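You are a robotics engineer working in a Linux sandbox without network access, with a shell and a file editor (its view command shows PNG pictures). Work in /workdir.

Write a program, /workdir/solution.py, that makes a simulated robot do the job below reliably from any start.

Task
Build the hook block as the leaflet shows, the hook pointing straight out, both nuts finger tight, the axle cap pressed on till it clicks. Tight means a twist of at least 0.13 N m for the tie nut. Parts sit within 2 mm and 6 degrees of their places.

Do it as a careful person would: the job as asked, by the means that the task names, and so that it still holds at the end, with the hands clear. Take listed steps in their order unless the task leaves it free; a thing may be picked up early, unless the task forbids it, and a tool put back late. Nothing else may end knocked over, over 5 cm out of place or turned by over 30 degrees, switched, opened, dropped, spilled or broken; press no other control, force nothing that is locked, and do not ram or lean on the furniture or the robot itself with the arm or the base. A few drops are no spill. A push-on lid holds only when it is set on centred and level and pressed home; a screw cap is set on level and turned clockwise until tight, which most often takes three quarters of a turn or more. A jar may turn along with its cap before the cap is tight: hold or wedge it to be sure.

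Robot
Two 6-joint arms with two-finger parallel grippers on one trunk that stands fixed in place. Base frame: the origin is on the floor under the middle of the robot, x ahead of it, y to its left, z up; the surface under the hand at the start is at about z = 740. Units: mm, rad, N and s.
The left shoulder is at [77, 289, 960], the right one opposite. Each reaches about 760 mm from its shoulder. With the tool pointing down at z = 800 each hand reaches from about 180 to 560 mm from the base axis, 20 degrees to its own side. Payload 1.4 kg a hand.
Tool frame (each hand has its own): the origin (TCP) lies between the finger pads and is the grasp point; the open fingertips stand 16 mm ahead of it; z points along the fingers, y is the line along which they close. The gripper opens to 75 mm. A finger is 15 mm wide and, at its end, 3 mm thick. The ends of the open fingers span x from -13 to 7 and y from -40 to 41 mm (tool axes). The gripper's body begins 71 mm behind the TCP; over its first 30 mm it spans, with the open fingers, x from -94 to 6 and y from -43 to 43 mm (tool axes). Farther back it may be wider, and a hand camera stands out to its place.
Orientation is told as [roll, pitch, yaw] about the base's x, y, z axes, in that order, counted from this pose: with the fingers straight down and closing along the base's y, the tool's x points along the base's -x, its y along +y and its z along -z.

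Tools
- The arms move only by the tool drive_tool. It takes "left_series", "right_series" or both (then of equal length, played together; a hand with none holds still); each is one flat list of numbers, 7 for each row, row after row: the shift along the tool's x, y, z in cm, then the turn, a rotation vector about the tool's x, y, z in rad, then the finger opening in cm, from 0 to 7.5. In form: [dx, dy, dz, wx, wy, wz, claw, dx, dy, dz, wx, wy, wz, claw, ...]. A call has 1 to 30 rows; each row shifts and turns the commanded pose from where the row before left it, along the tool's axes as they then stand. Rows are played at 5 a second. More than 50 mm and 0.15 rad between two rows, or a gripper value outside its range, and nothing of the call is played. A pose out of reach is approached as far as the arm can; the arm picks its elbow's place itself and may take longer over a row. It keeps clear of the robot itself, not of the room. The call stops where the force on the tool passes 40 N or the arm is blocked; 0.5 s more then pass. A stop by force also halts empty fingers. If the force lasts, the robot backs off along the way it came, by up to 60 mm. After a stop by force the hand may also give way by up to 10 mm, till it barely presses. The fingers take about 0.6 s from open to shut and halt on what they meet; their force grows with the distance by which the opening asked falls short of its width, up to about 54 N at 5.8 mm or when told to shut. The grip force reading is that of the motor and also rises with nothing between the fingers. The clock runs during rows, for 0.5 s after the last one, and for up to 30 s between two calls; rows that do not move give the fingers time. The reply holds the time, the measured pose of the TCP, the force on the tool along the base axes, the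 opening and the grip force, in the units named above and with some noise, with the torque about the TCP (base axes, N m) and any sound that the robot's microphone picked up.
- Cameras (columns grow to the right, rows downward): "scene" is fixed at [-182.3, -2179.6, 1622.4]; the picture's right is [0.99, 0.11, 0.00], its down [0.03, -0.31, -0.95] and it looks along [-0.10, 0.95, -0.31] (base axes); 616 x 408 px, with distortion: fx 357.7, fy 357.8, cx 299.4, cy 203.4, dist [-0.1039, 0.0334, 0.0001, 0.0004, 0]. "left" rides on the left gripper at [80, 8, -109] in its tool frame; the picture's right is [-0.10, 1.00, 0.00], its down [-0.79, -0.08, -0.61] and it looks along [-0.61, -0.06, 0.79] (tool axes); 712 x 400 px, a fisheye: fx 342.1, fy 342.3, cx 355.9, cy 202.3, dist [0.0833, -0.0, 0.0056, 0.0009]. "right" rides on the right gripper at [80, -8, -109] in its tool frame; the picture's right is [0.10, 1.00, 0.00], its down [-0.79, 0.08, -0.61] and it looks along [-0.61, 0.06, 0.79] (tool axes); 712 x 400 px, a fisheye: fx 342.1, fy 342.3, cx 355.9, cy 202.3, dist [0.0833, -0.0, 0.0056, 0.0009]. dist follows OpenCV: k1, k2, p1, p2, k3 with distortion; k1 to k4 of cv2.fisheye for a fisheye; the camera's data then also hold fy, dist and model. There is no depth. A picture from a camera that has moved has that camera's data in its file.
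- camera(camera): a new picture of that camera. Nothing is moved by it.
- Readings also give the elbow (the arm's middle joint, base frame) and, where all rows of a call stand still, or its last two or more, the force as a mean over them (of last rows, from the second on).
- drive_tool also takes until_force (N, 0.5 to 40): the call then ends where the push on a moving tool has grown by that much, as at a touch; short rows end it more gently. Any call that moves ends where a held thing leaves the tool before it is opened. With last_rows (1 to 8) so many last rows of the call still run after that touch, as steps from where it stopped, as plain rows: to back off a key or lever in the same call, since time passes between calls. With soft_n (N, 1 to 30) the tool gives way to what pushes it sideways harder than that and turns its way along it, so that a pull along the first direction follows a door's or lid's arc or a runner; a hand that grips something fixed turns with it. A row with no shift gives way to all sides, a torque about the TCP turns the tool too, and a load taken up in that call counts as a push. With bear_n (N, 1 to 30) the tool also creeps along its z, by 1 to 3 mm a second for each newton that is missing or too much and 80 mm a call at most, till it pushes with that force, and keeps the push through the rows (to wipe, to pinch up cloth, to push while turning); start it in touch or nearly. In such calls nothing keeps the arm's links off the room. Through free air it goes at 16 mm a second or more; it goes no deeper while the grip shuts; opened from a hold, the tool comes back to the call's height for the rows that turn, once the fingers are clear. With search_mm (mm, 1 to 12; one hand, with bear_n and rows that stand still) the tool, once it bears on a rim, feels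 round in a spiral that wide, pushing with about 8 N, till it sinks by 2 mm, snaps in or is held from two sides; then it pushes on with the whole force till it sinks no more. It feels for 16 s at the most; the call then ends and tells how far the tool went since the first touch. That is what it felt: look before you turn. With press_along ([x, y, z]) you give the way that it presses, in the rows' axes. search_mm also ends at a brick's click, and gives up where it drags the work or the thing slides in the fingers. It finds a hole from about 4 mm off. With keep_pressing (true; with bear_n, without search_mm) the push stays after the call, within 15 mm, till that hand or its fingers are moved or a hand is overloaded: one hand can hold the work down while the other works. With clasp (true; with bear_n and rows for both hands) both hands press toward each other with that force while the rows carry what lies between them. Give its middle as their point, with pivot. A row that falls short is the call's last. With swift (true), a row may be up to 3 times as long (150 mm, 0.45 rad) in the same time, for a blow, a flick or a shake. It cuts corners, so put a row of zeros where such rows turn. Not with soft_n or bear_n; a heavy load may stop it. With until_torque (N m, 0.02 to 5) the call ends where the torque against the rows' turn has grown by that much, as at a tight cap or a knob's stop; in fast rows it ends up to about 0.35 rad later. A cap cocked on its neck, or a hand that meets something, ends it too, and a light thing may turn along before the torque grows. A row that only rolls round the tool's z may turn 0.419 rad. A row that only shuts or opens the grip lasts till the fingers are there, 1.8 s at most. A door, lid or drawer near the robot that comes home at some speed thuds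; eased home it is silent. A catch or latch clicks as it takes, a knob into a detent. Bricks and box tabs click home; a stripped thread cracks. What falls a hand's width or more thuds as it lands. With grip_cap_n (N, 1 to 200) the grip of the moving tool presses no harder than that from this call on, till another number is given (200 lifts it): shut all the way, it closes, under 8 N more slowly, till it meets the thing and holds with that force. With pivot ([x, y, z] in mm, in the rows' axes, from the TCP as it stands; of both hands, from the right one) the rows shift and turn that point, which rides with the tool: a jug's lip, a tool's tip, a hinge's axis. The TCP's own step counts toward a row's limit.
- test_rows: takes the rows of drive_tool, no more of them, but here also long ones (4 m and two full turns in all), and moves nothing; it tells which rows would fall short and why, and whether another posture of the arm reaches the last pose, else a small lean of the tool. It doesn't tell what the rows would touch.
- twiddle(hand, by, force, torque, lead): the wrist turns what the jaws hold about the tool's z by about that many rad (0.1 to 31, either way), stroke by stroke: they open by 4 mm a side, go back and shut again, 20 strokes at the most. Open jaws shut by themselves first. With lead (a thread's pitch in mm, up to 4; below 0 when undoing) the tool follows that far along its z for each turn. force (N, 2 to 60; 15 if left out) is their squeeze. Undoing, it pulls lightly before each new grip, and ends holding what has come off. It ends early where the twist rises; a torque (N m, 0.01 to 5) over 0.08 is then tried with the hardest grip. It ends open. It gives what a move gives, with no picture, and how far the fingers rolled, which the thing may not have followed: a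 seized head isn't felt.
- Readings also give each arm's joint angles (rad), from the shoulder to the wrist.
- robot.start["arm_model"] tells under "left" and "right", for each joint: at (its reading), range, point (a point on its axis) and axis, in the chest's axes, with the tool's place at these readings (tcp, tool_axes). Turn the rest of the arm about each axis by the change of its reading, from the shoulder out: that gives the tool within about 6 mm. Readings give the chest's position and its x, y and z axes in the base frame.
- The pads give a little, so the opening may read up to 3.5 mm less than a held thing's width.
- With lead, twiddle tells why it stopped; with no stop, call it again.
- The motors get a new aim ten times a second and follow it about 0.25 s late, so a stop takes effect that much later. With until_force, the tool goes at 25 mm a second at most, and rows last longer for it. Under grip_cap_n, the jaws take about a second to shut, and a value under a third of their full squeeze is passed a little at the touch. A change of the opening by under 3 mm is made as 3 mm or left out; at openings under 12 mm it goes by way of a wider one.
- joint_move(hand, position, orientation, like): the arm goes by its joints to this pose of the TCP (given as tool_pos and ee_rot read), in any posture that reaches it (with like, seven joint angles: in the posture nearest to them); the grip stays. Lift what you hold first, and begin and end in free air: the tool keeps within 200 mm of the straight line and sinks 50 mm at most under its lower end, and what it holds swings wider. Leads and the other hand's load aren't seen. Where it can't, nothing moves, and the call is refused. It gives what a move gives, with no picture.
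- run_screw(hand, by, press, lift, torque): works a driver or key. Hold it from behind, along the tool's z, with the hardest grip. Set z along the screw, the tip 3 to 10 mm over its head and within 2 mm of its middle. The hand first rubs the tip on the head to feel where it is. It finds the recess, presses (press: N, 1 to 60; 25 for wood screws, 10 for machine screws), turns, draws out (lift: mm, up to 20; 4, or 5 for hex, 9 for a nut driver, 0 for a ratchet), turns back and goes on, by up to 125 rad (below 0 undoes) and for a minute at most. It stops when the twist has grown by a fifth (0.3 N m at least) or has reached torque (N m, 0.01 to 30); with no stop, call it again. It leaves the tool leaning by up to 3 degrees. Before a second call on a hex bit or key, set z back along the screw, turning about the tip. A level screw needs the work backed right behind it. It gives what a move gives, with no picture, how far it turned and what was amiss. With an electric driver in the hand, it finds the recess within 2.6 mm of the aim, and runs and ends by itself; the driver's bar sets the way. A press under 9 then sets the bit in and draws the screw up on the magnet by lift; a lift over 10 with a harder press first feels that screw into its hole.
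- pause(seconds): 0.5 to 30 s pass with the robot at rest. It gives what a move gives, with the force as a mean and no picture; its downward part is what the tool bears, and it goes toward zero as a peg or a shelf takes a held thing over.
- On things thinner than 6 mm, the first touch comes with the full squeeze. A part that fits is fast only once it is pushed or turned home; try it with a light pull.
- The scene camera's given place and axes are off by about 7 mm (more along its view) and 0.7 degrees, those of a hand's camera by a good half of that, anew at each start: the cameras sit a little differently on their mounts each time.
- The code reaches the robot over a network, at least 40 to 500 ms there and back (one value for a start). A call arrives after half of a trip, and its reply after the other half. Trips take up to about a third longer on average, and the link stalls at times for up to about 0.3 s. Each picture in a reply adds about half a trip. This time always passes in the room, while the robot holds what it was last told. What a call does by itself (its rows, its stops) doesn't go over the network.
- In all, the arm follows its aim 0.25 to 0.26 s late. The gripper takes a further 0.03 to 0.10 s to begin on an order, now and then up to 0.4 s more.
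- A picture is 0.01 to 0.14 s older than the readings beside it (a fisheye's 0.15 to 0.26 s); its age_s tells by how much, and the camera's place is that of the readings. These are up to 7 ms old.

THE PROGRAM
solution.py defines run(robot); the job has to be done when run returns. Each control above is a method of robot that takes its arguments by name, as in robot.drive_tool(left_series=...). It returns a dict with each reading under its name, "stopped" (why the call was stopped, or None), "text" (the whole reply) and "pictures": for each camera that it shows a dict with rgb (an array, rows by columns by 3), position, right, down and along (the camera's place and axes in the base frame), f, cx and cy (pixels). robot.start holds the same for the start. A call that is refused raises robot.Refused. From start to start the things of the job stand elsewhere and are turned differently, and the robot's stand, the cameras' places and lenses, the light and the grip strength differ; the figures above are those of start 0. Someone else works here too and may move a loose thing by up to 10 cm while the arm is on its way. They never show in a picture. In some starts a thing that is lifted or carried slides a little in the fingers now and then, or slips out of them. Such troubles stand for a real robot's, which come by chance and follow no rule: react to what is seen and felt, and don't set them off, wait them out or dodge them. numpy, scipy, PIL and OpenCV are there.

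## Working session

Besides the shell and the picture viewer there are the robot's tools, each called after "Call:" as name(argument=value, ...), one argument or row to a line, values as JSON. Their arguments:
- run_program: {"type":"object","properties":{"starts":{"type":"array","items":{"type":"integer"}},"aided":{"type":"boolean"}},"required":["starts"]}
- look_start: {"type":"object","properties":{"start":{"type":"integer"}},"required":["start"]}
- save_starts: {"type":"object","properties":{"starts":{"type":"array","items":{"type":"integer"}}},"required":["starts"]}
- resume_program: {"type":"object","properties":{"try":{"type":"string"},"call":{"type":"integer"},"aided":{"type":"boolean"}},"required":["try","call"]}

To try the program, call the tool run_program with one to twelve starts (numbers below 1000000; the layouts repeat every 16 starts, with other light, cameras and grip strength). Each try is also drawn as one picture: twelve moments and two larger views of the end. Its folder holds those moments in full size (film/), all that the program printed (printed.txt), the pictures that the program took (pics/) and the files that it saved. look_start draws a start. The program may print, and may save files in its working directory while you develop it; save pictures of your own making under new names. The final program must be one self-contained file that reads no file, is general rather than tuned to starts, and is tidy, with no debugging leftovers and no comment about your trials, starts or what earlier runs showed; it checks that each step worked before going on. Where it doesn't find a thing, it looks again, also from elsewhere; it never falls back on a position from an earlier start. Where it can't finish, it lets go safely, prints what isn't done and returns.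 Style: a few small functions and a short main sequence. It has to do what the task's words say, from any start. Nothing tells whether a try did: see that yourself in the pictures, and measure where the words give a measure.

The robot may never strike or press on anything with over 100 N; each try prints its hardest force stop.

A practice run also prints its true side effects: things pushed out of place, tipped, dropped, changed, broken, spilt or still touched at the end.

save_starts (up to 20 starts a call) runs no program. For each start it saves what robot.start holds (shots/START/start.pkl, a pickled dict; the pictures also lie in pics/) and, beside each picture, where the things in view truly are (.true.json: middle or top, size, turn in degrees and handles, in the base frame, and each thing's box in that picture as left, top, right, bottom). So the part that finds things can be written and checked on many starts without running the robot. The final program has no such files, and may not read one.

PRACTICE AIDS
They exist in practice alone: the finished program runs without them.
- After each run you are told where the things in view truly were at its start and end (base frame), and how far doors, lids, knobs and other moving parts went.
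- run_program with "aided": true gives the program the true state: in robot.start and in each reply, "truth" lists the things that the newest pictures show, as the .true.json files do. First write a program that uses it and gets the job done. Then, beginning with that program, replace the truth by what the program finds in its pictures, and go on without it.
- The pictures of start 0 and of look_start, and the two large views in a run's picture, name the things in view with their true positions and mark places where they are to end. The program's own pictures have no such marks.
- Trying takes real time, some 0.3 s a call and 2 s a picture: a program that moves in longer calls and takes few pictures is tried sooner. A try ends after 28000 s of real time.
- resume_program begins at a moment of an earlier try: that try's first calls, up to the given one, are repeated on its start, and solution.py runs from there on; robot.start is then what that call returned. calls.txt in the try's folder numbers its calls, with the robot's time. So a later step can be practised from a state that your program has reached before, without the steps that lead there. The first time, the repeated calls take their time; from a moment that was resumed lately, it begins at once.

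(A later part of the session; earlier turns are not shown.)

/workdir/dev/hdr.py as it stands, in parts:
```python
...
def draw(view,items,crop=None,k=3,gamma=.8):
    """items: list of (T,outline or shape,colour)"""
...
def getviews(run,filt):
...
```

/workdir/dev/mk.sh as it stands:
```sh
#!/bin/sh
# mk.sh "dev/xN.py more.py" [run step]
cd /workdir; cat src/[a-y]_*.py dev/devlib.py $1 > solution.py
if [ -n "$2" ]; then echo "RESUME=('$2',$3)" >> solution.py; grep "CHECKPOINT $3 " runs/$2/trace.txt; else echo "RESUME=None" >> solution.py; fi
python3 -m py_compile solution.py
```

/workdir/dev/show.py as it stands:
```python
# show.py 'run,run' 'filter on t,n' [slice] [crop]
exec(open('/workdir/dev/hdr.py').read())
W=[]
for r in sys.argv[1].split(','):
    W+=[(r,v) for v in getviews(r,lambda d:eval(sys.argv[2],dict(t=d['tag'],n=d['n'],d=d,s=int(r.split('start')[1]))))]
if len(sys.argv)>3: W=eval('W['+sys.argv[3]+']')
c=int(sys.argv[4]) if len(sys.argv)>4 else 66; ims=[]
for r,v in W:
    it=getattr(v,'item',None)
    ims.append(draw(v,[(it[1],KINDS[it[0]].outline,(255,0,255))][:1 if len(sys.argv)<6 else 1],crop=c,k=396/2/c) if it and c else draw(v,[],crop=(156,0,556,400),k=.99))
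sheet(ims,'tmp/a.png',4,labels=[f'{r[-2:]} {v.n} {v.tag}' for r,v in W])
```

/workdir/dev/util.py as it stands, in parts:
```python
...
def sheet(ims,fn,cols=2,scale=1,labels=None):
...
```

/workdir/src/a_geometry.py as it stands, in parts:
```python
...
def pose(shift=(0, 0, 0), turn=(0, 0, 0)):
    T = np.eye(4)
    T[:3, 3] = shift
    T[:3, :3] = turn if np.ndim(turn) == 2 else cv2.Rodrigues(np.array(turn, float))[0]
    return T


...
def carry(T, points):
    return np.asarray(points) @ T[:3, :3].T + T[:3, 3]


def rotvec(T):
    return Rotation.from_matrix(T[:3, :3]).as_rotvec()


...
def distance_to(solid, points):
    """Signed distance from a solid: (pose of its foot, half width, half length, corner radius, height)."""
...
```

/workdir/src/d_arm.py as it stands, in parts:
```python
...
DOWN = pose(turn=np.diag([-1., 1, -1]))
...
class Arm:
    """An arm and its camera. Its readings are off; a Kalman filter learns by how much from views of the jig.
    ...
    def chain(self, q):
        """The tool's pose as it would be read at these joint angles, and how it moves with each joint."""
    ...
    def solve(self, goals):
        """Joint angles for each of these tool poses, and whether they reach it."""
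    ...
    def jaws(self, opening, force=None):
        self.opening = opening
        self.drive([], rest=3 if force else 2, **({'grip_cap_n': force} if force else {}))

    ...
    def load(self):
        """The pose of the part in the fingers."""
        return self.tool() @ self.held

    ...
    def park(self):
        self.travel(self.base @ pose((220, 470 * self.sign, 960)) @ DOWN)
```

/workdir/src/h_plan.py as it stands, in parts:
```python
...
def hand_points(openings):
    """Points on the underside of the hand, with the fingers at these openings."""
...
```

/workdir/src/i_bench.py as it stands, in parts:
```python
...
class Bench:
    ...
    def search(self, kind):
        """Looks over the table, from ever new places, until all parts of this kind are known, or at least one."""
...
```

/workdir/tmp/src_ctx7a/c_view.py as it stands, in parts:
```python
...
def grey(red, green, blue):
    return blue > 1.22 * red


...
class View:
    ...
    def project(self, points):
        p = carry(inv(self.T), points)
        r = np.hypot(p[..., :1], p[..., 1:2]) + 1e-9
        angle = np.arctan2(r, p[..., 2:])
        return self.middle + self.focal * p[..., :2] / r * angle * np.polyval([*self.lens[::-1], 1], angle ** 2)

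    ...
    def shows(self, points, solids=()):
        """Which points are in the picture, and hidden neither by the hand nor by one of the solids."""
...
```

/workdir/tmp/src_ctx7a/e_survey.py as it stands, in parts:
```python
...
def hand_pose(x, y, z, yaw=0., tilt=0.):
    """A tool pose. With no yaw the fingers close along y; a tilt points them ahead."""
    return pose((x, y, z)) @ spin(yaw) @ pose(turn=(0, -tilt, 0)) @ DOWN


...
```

```bash
cd /workdir && cat > dev/t_guard2.py <<'E'
exec(open('/workdir/dev/hdr.py').read())
import re
D=pickle.load(open('/workdir/runs/037_start33/guard.pkl','rb'))
S=[]
for side,y,op,yaw,tilt,T,q,text in D:
    m=re.search(r'\(row (\d+): (.*?);',text)
    if op!=33 or not m or 'body' not in m[2]: continue
    k=int(m[1])-3; S.append((side,y,round(np.degrees(yaw)),tilt,pose((-6*k+3,0,740))@T,q[min(k+1,len(q)-1),2]))
P=hand_points((75,))
def clear(T,X0,Z0,P=P):
    p=carry(T,P); d=distance_to((pose((X0-200,0,700)),200,600,0,Z0-700),p); return d.min(),P[d.argmin()]
for X0 in (156,160,164):
  for Z0 in (835,840,845,850):
    c=np.array([clear(s[4],X0,Z0)[0] for s in S if s[5]<2.5]); print(X0,Z0,'mean %.1f sd %.1f'%(c.mean(),c.std()),np.percentile(c,[0,10,50,90,100]))
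for s in S: print(s[:4],'q3 %.2f'%s[5],'%.1f'%clear(s[4],160,845)[0],clear(s[4],160,845)[1])
LOG,V=pickle.load(open('runs/036_start33/log.pkl','rb'))
for _,n,name,kw,r in LOG:
    for h in('left','right'):
        k=[k for k in r if k.startswith(h+' hand out of reach')]
        if (k and 'body' in r[k[0]] or 'body' in str(r.get('stopped'))) and h+'_series' in kw and len(kw)==1:
            T=pose(r[h+'_tool_pos'],Rotation.from_euler('xyz',r[h+'_ee_rot']).as_matrix())@DOWN
            if n%3==0 or r['stopped']: print(n,h,r[h+'_tool_pos'],r[h+'_gripper_width'],clear(T,160,845,hand_points((r[h+'_gripper_width'],))),'STOP' if r['stopped'] else '')
E
python3 dev/t_guard2.py
```

```text
156 835 mean -5.0 sd 13.8 [-50.35 -19.05  -0.78   9.86  12.56]
156 840 mean -5.4 sd 13.8 [-50.35 -19.88  -0.78   8.    10.91]
156 845 mean -5.9 sd 13.8 [-50.35 -20.77  -0.78   7.38   9.03]
156 850 mean -6.7 sd 13.4 [-50.35 -20.77  -2.     7.3    8.08]
160 835 mean -8.7 sd 13.6 [-54.35 -23.05  -4.78   6.31   8.8 ]
160 840 mean -9.2 sd 13.6 [-54.35 -23.05  -4.78   4.11   7.03]
160 845 mean -9.7 sd 13.7 [-54.35 -24.18  -4.78   3.69   5.43]
160 850 mean -10.2 sd 13.6 [-54.35 -24.77  -4.78   3.3    4.08]
164 835 mean -12.2 sd 13.6 [-58.35 -26.62  -8.78   2.59   5.4 ]
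164 840 mean -12.9 sd 13.5 [-58.35 -27.05  -8.78   1.18   3.42]
164 845 mean -13.4 sd 13.5 [-58.35 -27.16  -8.78  -0.31   1.5 ]
164 850 mean -13.8 sd 13.7 [-58.35 -28.48  -8.78  -0.7    0.08]
('right', 50, -60, -0.65) q3 2.28 -3.7 [  6.5 -40.9  16. ]
('right', 50, -30, -0.65) q3 1.90 -22.6 [  6.5 -40.9  16. ]
('right', 50, -30, -0.5) q3 1.90 -11.6 [  6.5 -40.9  16. ]
('right', 50, -30, -0.25) q3 1.92 -5.9 [  6.5 -40.9  16. ]
('right', 50, -30, 0) q3 1.88 -1.3 [  6.5 -63.  -53.5]
('right', 50, 30, 0.92) q3 2.41 -54.3 [ 102.   26. -145.]
('right', 50, 60, 0.6) q3 2.29 -27.5 [ 102.   26. -145.]
('right', 50, 60, 0.92) q3 2.58 -31.2 [ 102.   26. -145.]
('right', 50, 90, 0.6) q3 2.27 4.0 [-78.1  63.  -53.5]
('right', 50, 90, 0.92) q3 2.53 4.0 [-68.7  63.  -53.5]
('right', 50, 120, 0.6) q3 2.06 2.0 [-85.   61.5 -51. ]
('right', 50, 120, 0.92) q3 2.25 3.6 [-80.   58.5 -46. ]
('right', 50, 150, 0.6) q3 1.78 5.4 [-85.   61.5 -51. ]
('right', -400, -150, -0.65) q3 2.69 -63.3 [-130.  -45. -130.]
('right', -400, -150, -0.5) q3 2.71 -35.9 [-130.  -45. -130.]
('right', -400, -120, -0.65) q3 2.33 -41.2 [-130.  -45. -130.]
('right', -400, -120, -0.5) q3 2.42 -35.9 [-130.  -45. -130.]
('right', -400, -120, -0.25) q3 2.53 -11.7 [-87.5 -63.  -53.5]
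('right', -400, -120, 0) q3 2.59 -6.6 [-87.5 -63.  -53.5]
('right', -400, -120, 0.3) q3 2.59 3.0 [-87.5 -63.  -53.5]
('right', -400, -90, -0.65) q3 2.10 -2.0 [-87.5 -63.  -53.5]
('right', -400, -90, -0.5) q3 2.23 -2.0 [-87.5 -63.  -53.5]
('right', -400, -90, -0.25) q3 2.42 4.0 [-87.5 -63.  -53.5]
('right', -400, -90, 0) q3 2.58 4.0 [-87.5 -63.  -53.5]
('right', -400, -90, 0.3) q3 2.74 4.0 [-87.5 -63.  -53.5]
('right', -400, -90, 0.6) q3 2.83 4.0 [-78.1 -63.  -53.5]
('right', -400, -90, 0.92) q3 2.78 4.0 [-68.7 -63.  -53.5]
('right', -400, -60, -0.5) q3 2.20 -18.7 [  6.5 -63.  -53.5]
('right', -400, -60, -0.25) q3 2.36 -3.0 [  6.5 -63.  -53.5]
('right', -400, -60, 0) q3 2.57 -3.5 [  6.5 -63.  -53.5]
('right', -400, -60, 0.3) q3 2.72 0.6 [  94.  -26. -112.]
('right', -400, -30, -0.25) q3 2.47 -17.9 [  6.5 -40.9  16. ]
('right', -400, -30, 0) q3 2.64 -7.3 [  6.5 -63.  -53.5]
('right', -400, -30, 0.3) q3 2.59 1.7 [ 102.  -26. -126.]
('right', -400, 0, -0.25) q3 2.57 -11.0 [ 6.5 37.5 16. ]
('right', -400, 0, 0) q3 2.71 3.0 [ 60. -26. -92.]
('right', -400, 0, 0.3) q3 2.53 3.8 [ 102.  -26. -126.]
('right', -400, 30, -0.65) q3 2.38 -22.6 [ 6.5 40.9 16. ]
('right', -400, 30, -0.5) q3 2.45 -11.6 [ 6.5 40.9 16. ]
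('right', -400, 30, -0.25) q3 2.61 -5.9 [ 6.5 40.9 16. ]
('right', -400, 30, 0) q3 2.70 -1.3 [  6.5  63.  -53.5]
('right', -400, 30, 0.3) q3 2.77 -20.3 [ 86. -26. -98.]
('right', -400, 30, 0.6) q3 2.80 -54.4 [ 86.  26. -98.]
('right', -400, 60, -0.65) q3 2.51 -3.7 [ 6.5 40.9 16. ]
('right', -400, 60, -0.5) q3 2.59 -0.7 [  6.5  63.  -53.5]
('right', -400, 60, -0.25) q3 2.66 3.0 [  6.5  63.  -53.5]
('right', -400, 60, 0) q3 2.70 2.5 [  6.5  63.  -53.5]
('right', -400, 60, 0.3) q3 2.67 -11.5 [ 86.  26. -98.]
('right', -400, 90, -0.65) q3 2.74 4.0 [-87.5  63.  -53.5]
('right', -400, 90, -0.5) q3 2.82 -2.0 [-87.5  63.  -53.5]
('right', -400, 90, -0.25) q3 2.82 4.0 [-87.5  63.  -53.5]
('right', -400, 90, 0) q3 2.76 4.0 [-87.5  63.  -53.5]
('left', 50, -120, 0.3) q3 2.22 3.0 [-87.5 -63.  -53.5]
('left', 50, -120, 0.6) q3 2.37 2.0 [-85.  -61.5 -51. ]
('left', 50, -120, 0.92) q3 2.47 3.6 [-80.  -58.5 -46. ]
('left', 50, -90, 0.3) q3 2.34 4.0 [-87.5 -63.  -53.5]
('left', 50, -90, 0.6) q3 2.60 4.0 [-78.1 -63.  -53.5]
('left', 50, -90, 0.92) q3 2.81 4.0 [-68.7 -63.  -53.5]
('left', 50, -60, 0.3) q3 2.36 -11.5 [ 86. -26. -98.]
('left', 50, -60, 0.6) q3 2.66 -27.5 [ 102.  -26. -145.]
('left', 50, -30, 0.3) q3 2.21 0.8 [  94.  -26. -112.]
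('left', 50, -30, 0.6) q3 2.48 -22.8 [ 102.  -26. -145.]
('left', 50, -30, 0.92) q3 2.79 -54.3 [ 102.  -26. -145.]
('left', 50, 0, -0.25) q3 2.14 -11.0 [ 6.5 37.5 16. ]
('left', 50, 0, 0) q3 2.27 -0.9 [ 6.5 37.5 16. ]
('left', 50, 0, 0.6) q3 2.28 -8.8 [ 102.  -26. -145.]
('left', 50, 0, 0.92) q3 2.39 -18.5 [ 102.  -26. -145.]
('left', 50, 30, -0.65) q3 2.19 -22.6 [ 6.5 40.9 16. ]
('left', 50, 30, -0.5) q3 2.22 -11.6 [ 6.5 40.9 16. ]
('left', 50, 30, -0.25) q3 2.28 -5.9 [ 6.5 40.9 16. ]
('left', 50, 30, 0) q3 2.29 -1.3 [  6.5  63.  -53.5]
('left', 50, 60, -0.65) q3 2.50 -3.7 [ 6.5 40.9 16. ]
('left', 50, 60, -0.5) q3 2.49 -0.7 [  6.5  63.  -53.5]
('left', 50, 60, -0.25) q3 2.44 -3.0 [  6.5  63.  -53.5]
225 right [187.4, 78.1, 880.2] 75.0 (np.float64(13.845534109693576), array([ 6.5, 40.9, 16. ])) 
228 right [187.2, 78.9, 879.1] 38.1 (np.float64(20.096799331370644), array([ 6.5 , 22.45, 16.  ])) 
231 right [185.8, 77.6, 871.0] 38.1 (np.float64(12.554836213297104), array([-0.35, 22.45, 16.  ])) 
258 right [176.2, 76.6, 875.5] 75.0 (np.float64(16.022867632070643), array([-7.2, 37.5, 16. ])) 
261 right [176.4, 77.2, 875.0] 38.1 (np.float64(14.821943094086524), array([-7.2 , 22.45, 16.  ])) 
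264 right [176.4, 77.2, 875.0] 38.1 (np.float64(14.821943094086524), array([-7.2 , 22.45, 16.  ])) 
270 right [185.8, 72.3, 902.3] 75.0 (np.float64(36.70165220301806), array([ 6.5, 40.9, 16. ])) STOP
276 right [189.9, 77.1, 882.4] 75.0 (np.float64(16.14375186010841), array([ 6.5, 40.9, 16. ])) 
279 right [189.7, 77.2, 882.5] 38.1 (np.float64(21.62439533827214), array([ 6.5 , 22.45, 16.  ])) 
282 right [188.9, 76.1, 869.6] 38.1 (np.float64(11.586004449514645), array([ 6.5 , 22.45, 16.  ])) 
309 left [202.9, 70.3, 872.1] 74.8 (np.float64(15.049212211983548), array([  6.5, -40.8,  16. ])) 
312 left [202.1, 70.0, 871.7] 49.5 (np.float64(18.570320699179142), array([  6.5 , -28.15,  16.  ])) 
327 right [188.1, 75.4, 884.6] 74.8 (np.float64(18.62173246635973), array([ 6.5, 40.8, 16. ])) 
330 right [187.5, 73.5, 882.4] 37.8 (np.float64(20.085926716009013), array([ 6.5, 22.3, 16. ])) 
333 right [185.3, 71.9, 876.3] 37.8 (np.float64(13.70523823472334), array([ 6.5, 22.3, 16. ])) 
357 left [201.6, 57.1, 801.3] 74.8 (np.float64(4.86551023300666), array([ 6.5, 40.8, 16. ])) 
360 left [201.5, 57.2, 801.2] 74.6 (np.float64(4.786984244836248), array([ 6.5, 40.7, 16. ])) 
777 right [178.0, -418.6, 876.8] 73.7 (np.float64(14.252810890296814), array([ -7.2 , -40.25,  16.  ])) 
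780 right [178.5, -418.5, 876.0] 33.0 (np.float64(14.376879956958968), array([ -7.2, -19.9,  16. ])) 
783 right [178.7, -418.5, 876.1] 33.0 (np.float64(14.53234152857685), array([ -7.2, -19.9,  16. ])) 
789 right [176.8, -419.2, 877.0] 75.0 (np.float64(14.394855634405872), array([ -7.2, -40.9,  16. ])) 
792 right [177.2, -418.8, 875.9] 75.0 (np.float64(13.304538949870903), array([ -7.2, -40.9,  16. ])) 
798 right [177.2, -418.8, 875.4] 32.8 (np.float64(13.620166468769963), array([ -7.2, -19.8,  16. ])) 
807 right [177.3, -421.5, 867.9] 74.8 (np.float64(5.610456507784875), array([ -7.2, -40.8,  16. ])) STOP
811 right [174.6, -419.6, 865.0] 74.6 (np.float64(3.3200312552479545), array([ -7.2, -37.3,  16. ])) STOP
813 right [174.2, -418.0, 877.1] 75.0 (np.float64(14.696076300266327), array([ -7.2, -40.9,  16. ])) 
816 right [174.5, -418.2, 876.0] 75.0 (np.float64(13.596076300266304), array([ -7.2, -40.9,  16. ])) 
822 right [174.5, -418.2, 876.0] 33.4 (np.float64(13.939791365481222), array([ -7.2, -20.1,  16. ])) 
831 right [178.4, -418.6, 874.9] 74.8 (np.float64(12.50720213284444), array([ -7.2, -40.8,  16. ])) 
834 right [178.3, -418.5, 874.9] 74.8 (np.float64(12.497462945310644), array([ -7.2, -40.8,  16. ])) 
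837 right [178.4, -418.7, 874.5] 33.0 (np.float64(13.34643437807573), array([ -0.35, -19.9 ,  16.  ])) 
840 right [178.5, -419.0, 874.0] 33.0 (np.float64(12.858940373317623), array([ -0.35, -19.9 ,  16.  ])) 
860 right [179.5, -422.2, 866.5] 74.8 (np.float64(4.896732543141638), array([ -7.2, -37.4,  16. ])) STOP
862 right [180.8, -421.4, 866.5] 74.8 (np.float64(4.627560012125855), array([ -7.2, -37.4,  16. ])) STOP
864 right [177.6, -420.3, 867.1] 74.8 (np.float64(5.672779501716832), array([ -7.2, -37.4,  16. ])) STOP
866 right [179.6, -420.4, 866.9] 74.8 (np.float64(4.835499923412726), array([ -7.2, -40.8,  16. ])) STOP
868 right [178.8, -420.8, 867.2] 74.8 (np.float64(5.331140499482558), array([ -7.2, -40.8,  16. ])) STOP
```

```bash
cd /workdir && cat > dev/x8.py <<'E'
def run(robot):
    import re
    a=Arm(robot,'right'); Arm(robot,'left').park()
    def test(P,op=0):
        q,ok=a.solve(np.array(P)); at=a.reading; rows=[]
        for g in [a.chain((a.q+q[0])/2)[0]]+[inv(a.base)@p for p in P]:
            d=inv(at)@g; rows+=[*(d[:3,3]/10),*rotvec(d),op/10]; at=g
        t=robot.test_rows(right_series=[float(v) for v in rows])['text']
        m=re.search(r'\(row (\d+): (.*?);',t)
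        return (inv(a.base)@P[max(0,int(m[1])-2)]@pose((6.5,0,16)))[:3,3].round(1).tolist()+[m[2][-12:]] if m else 'ok'
    a.jaws(20)
    for y in (-150,):
        for z in range(0,140,8):
            T=hand_pose(0,0,0,0,-.7); T=pose(np.array([215,y,z])-carry(T,(6.5,0,16)))@T
            print('side',y,z,test([pose((60,0,100))@T]+[pose((-4*k,0,0))@T for k in range(27)],20))
    for x in range(140,185,4):
        T=hand_pose(0,0,0,0,-.3); T=pose(np.array([x,-150,150])-carry(T,(6.5,0,16)))@T
        print('down',x,test([pose((0,0,-3*k))@T for k in range(28)],20))
    for y in range(-380,-500,-10):
        T=hand_pose(0,0,0,0,-.3); T=pose(np.array([140,y,150])-carry(T,(6.5,0,16)))@T
        print('end',y,test([pose((0,0,-3*k))@T for k in range(28)],20))
E
sh dev/mk.sh dev/x8.py; python3 - <<'E'
import json,glob
for s in range(16):
    L={}
    for f in glob.glob(f'/workdir/shots/{s}/pics/*.true.json'):
        d=json.load(open(f)); d=d if isinstance(d,list) else d.get('things',d)
        for t in d:
            c=t.get('centre') or t.get('middle')
            if c[0]<245: L[tuple(c)]=t['name']
    print(s,L)
E
```

```text
0 {(233.0, 24.0, 761.0): 'spacer tube'}
1 {(194.0, 50.0, 748.0): 'sheave bush', (190.0, -401.0, 746.0): 'tie nut'}
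2 {}
3 {}
4 {}
5 {(239.0, -140.0, 746.0): 'axle cap'}
6 {(219.0, 190.0, 748.0): 'rope sheave', (221.0, -263.0, 746.0): 'axle cap'}
7 {}
8 {}
9 {}
10 {(231.0, -127.0, 761.0): 'spacer tube', (224.0, -201.0, 746.0): 'tie nut'}
11 {(243.0, -429.0, 746.0): 'tie nut'}
12 {(238.0, 293.0, 748.0): 'sheave bush'}
13 {}
14 {}
15 {(190.0, 78.0, 748.0): 'sheave bush', (230.0, -141.0, 761.0): 'spacer tube', (214.0, -227.0, 746.0): 'tie nut', (218.0, -354.0, 746.0): 'axle cap'}
```

Call:
run_program(
  starts=[33],
  aided=true,
)

```text
start 33: the program crashed; ended at 5 s after 2 calls; force stops 0; side effects: none; picture: runs/038_start33/film.png
truly, at the start (base frame, mm): sheave washer middle [255.0, 136.0, 741.0], turned -10.0 degrees; sheave bush middle [194.0, 50.0, 748.0], turned -8.0 degrees; rope sheave middle [553.0, 241.0, 748.0], turned 135.0 degrees; sheave washer middle [518.0, 375.0, 741.0], turned 115.0 degrees; sheave bush middle [499.0, 91.0, 748.0], turned -110.0 degrees; rope sheave middle [318.0, 276.0, 748.0], turned -62.0 degrees; sheave washer middle [420.0, 139.0, 753.0], turned 96.0 degrees; spacer tube middle [363.0, -197.0, 761.0], turned -89.0 degrees; spacer tube middle [471.0, 13.0, 761.0], turned 60.0 degrees; crosshead with hook middle [273.0, -302.0, 777.0], turned -66.0 degrees; drilled cheek middle [459.0, -293.0, 760.0], turned -109.0 degrees; tie nut middle [190.0, -401.0, 746.0], turned 155.0 degrees; tie nut middle [254.0, 82.0, 746.0], turned 3.0 degrees; axle cap middle [445.0, -129.0, 746.0], turned -114.0 degrees; studded cheek middle [365.0, -29.0, 786.0], turned -90.0 degrees; hook rest middle [261.0, -273.0, 748.0], turned -66.0 degrees
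truly, at the end (base frame, mm): sheave washer middle [255.0, 136.0, 741.0], turned -10.0 degrees; sheave bush middle [194.0, 50.0, 748.0], turned -8.0 degrees; rope sheave middle [553.0, 241.0, 748.0], turned 135.0 degrees; sheave washer middle [518.0, 375.0, 741.0], turned 115.0 degrees; sheave bush middle [499.0, 91.0, 748.0], turned -110.0 degrees; rope sheave middle [318.0, 276.0, 748.0], turned -62.0 degrees; sheave washer middle [420.0, 139.0, 753.0], turned 96.0 degrees; spacer tube middle [363.0, -197.0, 761.0], turned -89.0 degrees; spacer tube middle [471.0, 13.0, 761.0], turned 60.0 degrees; crosshead with hook middle [273.0, -302.0, 777.0], turned -66.0 degrees; drilled cheek middle [459.0, -293.0, 760.0], turned -109.0 degrees; tie nut middle [190.0, -401.0, 746.0], turned 155.0 degrees; tie nut middle [254.0, 82.0, 746.0], turned 3.0 degrees; axle cap middle [445.0, -129.0, 746.0], turned -114.0 degrees; studded cheek middle [365.0, -29.0, 786.0], turned -90.0 degrees; hook rest middle [261.0, -273.0, 748.0], turned -66.0 degrees
Traceback (most recent call last):
  File "solution.py", line 1625, in run
    a.jaws(20)
    ~~~~~~^^^^
  File "solution.py", line 1583, in g
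    r=f(*a,**k); after(r,*a,**k); return r
                 ~~~~~^^^^^^^^^^
  File "solution.py", line 1597, in <lambda>
    for name in('shift','press','jaws','stir'): wrap(Arm,name,lambda r,a,*x,name=name,**k:st(a,name+str(np.round(x[0],1))))
                                                                                          ~~^^^^^^^^^^^^^^^^^^^^^^^^^^^^^^
  File "solution.py", line 1569, in st
    tr(' ',tag,'#%d'%a.robot.n,'tip',carry(a.tool(),(0,0,16)).round(1),'load',a.load()[:3,3].round(1),'F',r[h+'_ft_force'],'w',a.width,(r['stopped'] or '')[28:90],r.get('heard',''))
               ~~~~~^~~~~~~~~~
TypeError: %d format: a real number is required, not function
```

```bash
cd /workdir && sed -i 's/^    import re$/    import re; robot=Spy(robot)/' dev/x8.py && sh dev/mk.sh dev/x8.py
```

```text
(no output)
```

Call:
run_program(
  starts=[33],
  aided=true,
)

```text
start 33: the program ran to its end; ended at 9 s after 44 calls; force stops 0; side effects: none; picture: runs/039_start33/film.png
truly, at the start (base frame, mm): sheave washer middle [255.0, 136.0, 741.0], turned -10.0 degrees; sheave bush middle [194.0, 50.0, 748.0], turned -8.0 degrees; rope sheave middle [553.0, 241.0, 748.0], turned 135.0 degrees; sheave washer middle [518.0, 375.0, 741.0], turned 115.0 degrees; sheave bush middle [499.0, 91.0, 748.0], turned -110.0 degrees; rope sheave middle [318.0, 276.0, 748.0], turned -62.0 degrees; sheave washer middle [420.0, 139.0, 753.0], turned 96.0 degrees; spacer tube middle [363.0, -197.0, 761.0], turned -89.0 degrees; spacer tube middle [471.0, 13.0, 761.0], turned 60.0 degrees; crosshead with hook middle [273.0, -302.0, 777.0], turned -66.0 degrees; drilled cheek middle [459.0, -293.0, 760.0], turned -109.0 degrees; tie nut middle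 [190.0, -401.0, 746.0], turned 155.0 degrees; tie nut middle [254.0, 82.0, 746.0], turned 3.0 degrees; axle cap middle [445.0, -129.0, 746.0], turned -114.0 degrees; studded cheek middle [365.0, -29.0, 786.0], turned -90.0 degrees; hook rest middle [261.0, -273.0, 748.0], turned -66.0 degrees
truly, at the end (base frame, mm): sheave washer middle [255.0, 136.0, 741.0], turned -10.0 degrees; sheave bush middle [194.0, 50.0, 748.0], turned -8.0 degrees; rope sheave middle [553.0, 241.0, 748.0], turned 135.0 degrees; sheave washer middle [518.0, 375.0, 741.0], turned 115.0 degrees; sheave bush middle [499.0, 91.0, 748.0], turned -110.0 degrees; rope sheave middle [318.0, 276.0, 748.0], turned -62.0 degrees; sheave washer middle [420.0, 139.0, 753.0], turned 96.0 degrees; spacer tube middle [363.0, -197.0, 761.0], turned -89.0 degrees; spacer tube middle [471.0, 13.0, 761.0], turned 60.0 degrees; crosshead with hook middle [273.0, -302.0, 777.0], turned -66.0 degrees; drilled cheek middle [459.0, -293.0, 760.0], turned -109.0 degrees; tie nut middle [190.0, -401.0, 746.0], turned 155.0 degrees; tie nut middle [254.0, 82.0, 746.0], turned 3.0 degrees; axle cap middle [445.0, -129.0, 746.0], turned -114.0 degrees; studded cheek middle [365.0, -29.0, 786.0], turned -90.0 degrees; hook rest middle [261.0, -273.0, 748.0], turned -66.0 degrees
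side -150 0 [115.0, -150.0, 740.0, "robot's body"]
side -150 8 [123.0, -150.0, 748.0, "robot's body"]
side -150 16 [127.0, -150.0, 756.0, "robot's body"]
side -150 24 [275.0, -150.0, 864.0, 'he shoulder)']
side -150 32 [275.0, -150.0, 872.0, 'he shoulder)']
side -150 40 [275.0, -150.0, 880.0, 'he shoulder)']
side -150 48 [275.0, -150.0, 888.0, 'he shoulder)']
side -150 56 [275.0, -150.0, 896.0, 'he shoulder)']
side -150 64 [275.0, -150.0, 904.0, 'he shoulder)']
side -150 72 [275.0, -150.0, 912.0, 'he shoulder)']
side -150 80 [275.0, -150.0, 920.0, 'he shoulder)']
side -150 88 [275.0, -150.0, 928.0, 'he shoulder)']
side -150 96 [275.0, -150.0, 936.0, 'he shoulder)']
side -150 104 [275.0, -150.0, 944.0, 'he shoulder)']
side -150 112 [275.0, -150.0, 952.0, 'he shoulder)']
side -150 120 [275.0, -150.0, 960.0, 'he shoulder)']
side -150 128 [275.0, -150.0, 968.0, 'he shoulder)']
side -150 136 [275.0, -150.0, 976.0, 'he shoulder)']
down 140 [140.0, -150.0, 860.0, "robot's body"]
down 144 [144.0, -150.0, 860.0, "robot's body"]
down 148 [148.0, -150.0, 860.0, "robot's body"]
down 152 [152.0, -150.0, 857.0, "robot's body"]
down 156 [156.0, -150.0, 857.0, "robot's body"]
down 160 [160.0, -150.0, 857.0, "robot's body"]
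down 164 [164.0, -150.0, 839.0, "robot's body"]
down 168 ok
down 172 ok
down 176 ok
down 180 ok
down 184 ok
end -380 [140.0, -380.0, 860.0, "robot's body"]
end -390 [140.0, -390.0, 860.0, "robot's body"]
end -400 [140.0, -400.0, 860.0, "robot's body"]
end -410 [140.0, -410.0, 860.0, "robot's body"]
end -420 [140.0, -420.0, 860.0, "robot's body"]
end -430 [140.0, -430.0, 860.0, "robot's body"]
end -440 [140.0, -440.0, 860.0, "robot's body"]
end -450 [140.0, -450.0, 839.0, "robot's body"]
end -460 [140.0, -460.0, 809.0, "robot's body"]
end -470 ok
end -480 ok
end -490 ok
```

```bash
cd /workdir && python3 dev/show.py '036_start39,036_start33' '(s==39 and n in(42,48,56,66)) or (s==33 and n in (51,64,578,591,626,644,679,690))' ':' 80
```

```text
(no output)
```

View /workdir/tmp/a.png

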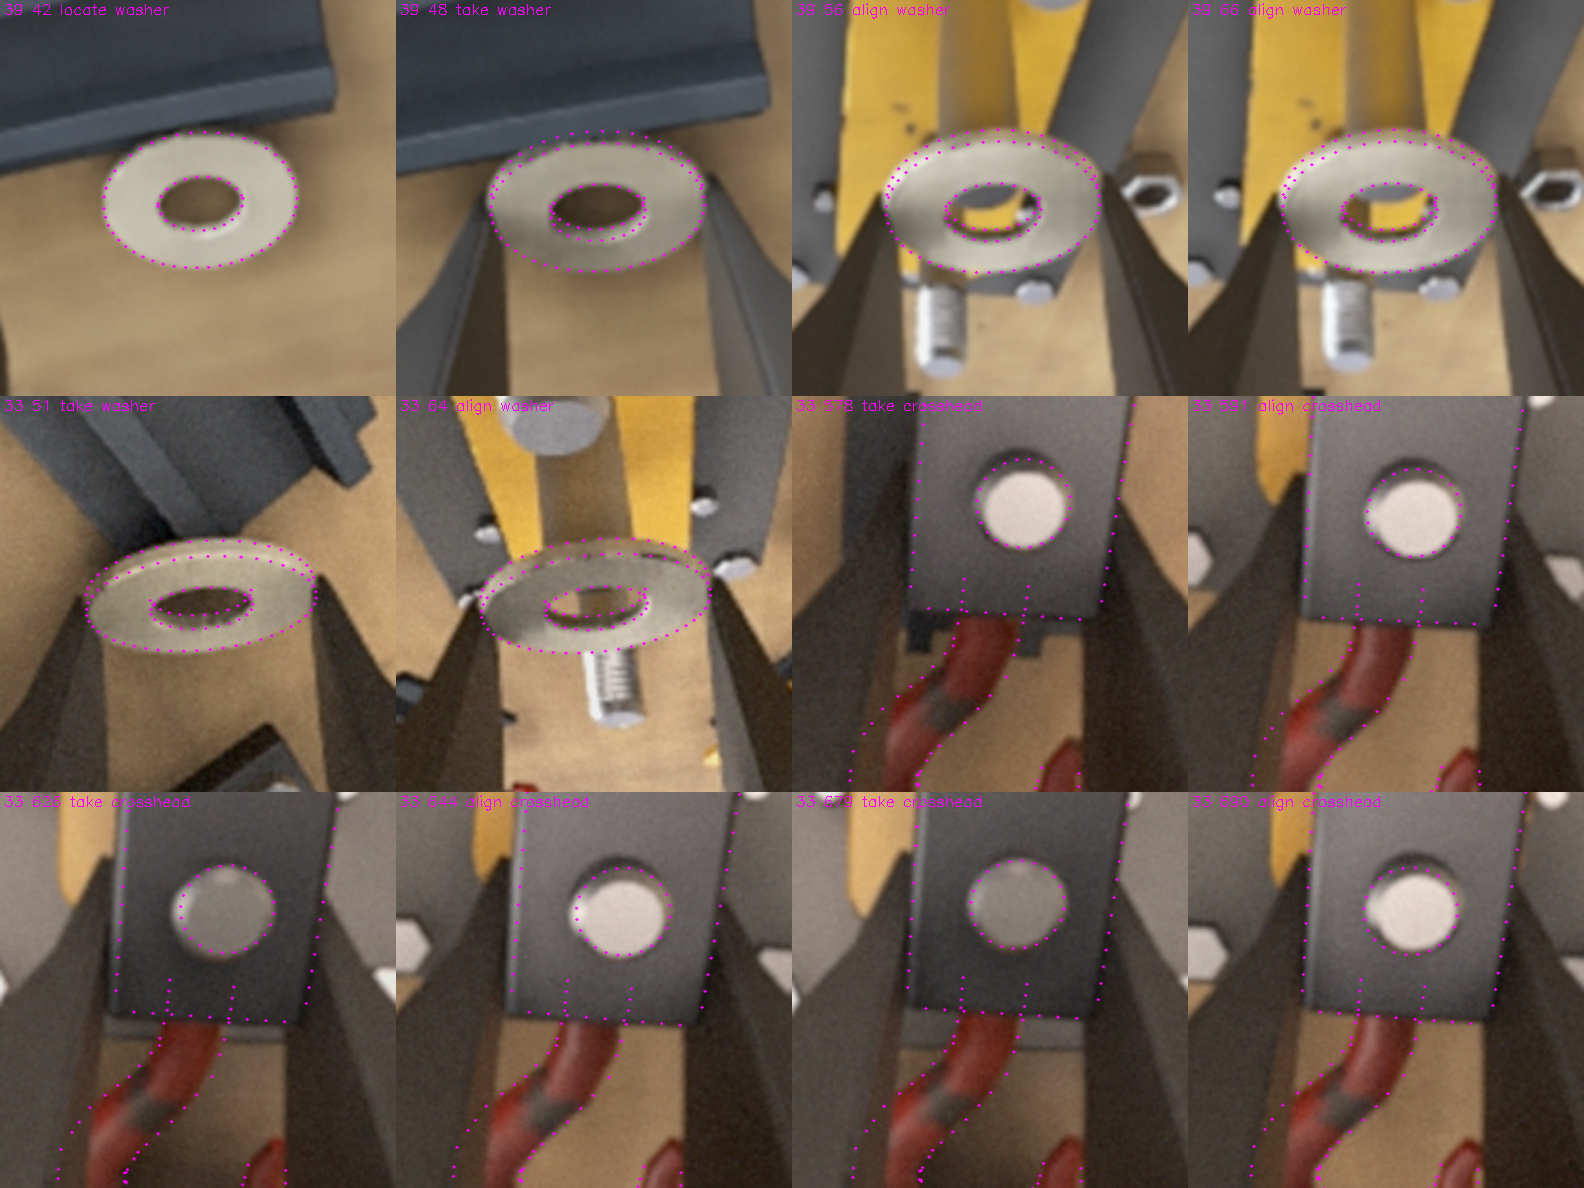

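```bash
cd /workdir && python3 - <<'E'
import pickle,glob,re
for f in sorted(glob.glob('runs/03[346]_start*/log.pkl')):
    LOG,V=pickle.load(open(f,'rb')); out=[]
    for _,n,name,kw,r in LOG:
        for k in r:
            if 'out of reach' in k:
                h=k.split()[0]; out.append((n,len(kw[h+'_series'])//7,r[k][:110],r[h+'_tool_pos']))
    print(f,len(out))
    if 'start33' not in f:
        for o in out[:6]: print('   ',o)
E
```

```text
runs/033_start11/log.pkl 0
runs/033_start2/log.pkl 0
runs/033_start3/log.pkl 0
runs/033_start4/log.pkl 0
runs/033_start7/log.pkl 0
runs/033_start8/log.pkl 0
runs/034_start19/log.pkl 0
runs/034_start20/log.pkl 0
runs/034_start24/log.pkl 0
runs/034_start27/log.pkl 0
runs/036_start32/log.pkl 0
runs/036_start33/log.pkl 105
runs/036_start36/log.pkl 0
runs/036_start37/log.pkl 0
runs/036_start38/log.pkl 0
runs/036_start39/log.pkl 0
```

```bash
cd /workdir && cat > dev/t_ly.py <<'E'
exec(open('/workdir/dev/hdr.py').read())
ims=[];lab=[]
p=np.array([269-365.,151+79,10])
for v in getviews('036_start38',lambda d:d['n']>440):
    if v.shows(p[None])[0]:
        u=v.project(p); x,y=int(np.clip(u[0]-45,0,622)),int(np.clip(u[1]-45,0,310))
        ims.append(draw(v,[],crop=(x,y,x+90,y+90),k=3)); lab.append('%d %d'%(v.n,norm(v.T[:3,3]-p)))
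        m=grey(*v.tint.transpose(2,0,1))[y:y+90,x:x+90]; ims.append(cv2.resize(np.uint8(m[...,None]*np.ones(3)*255),None,fx=3,fy=3,interpolation=0)); lab.append('')
sheet(ims[:24],'tmp/a.png',6,labels=lab[:24])
E
python3 dev/t_ly.py
```

```text
(no output)
```

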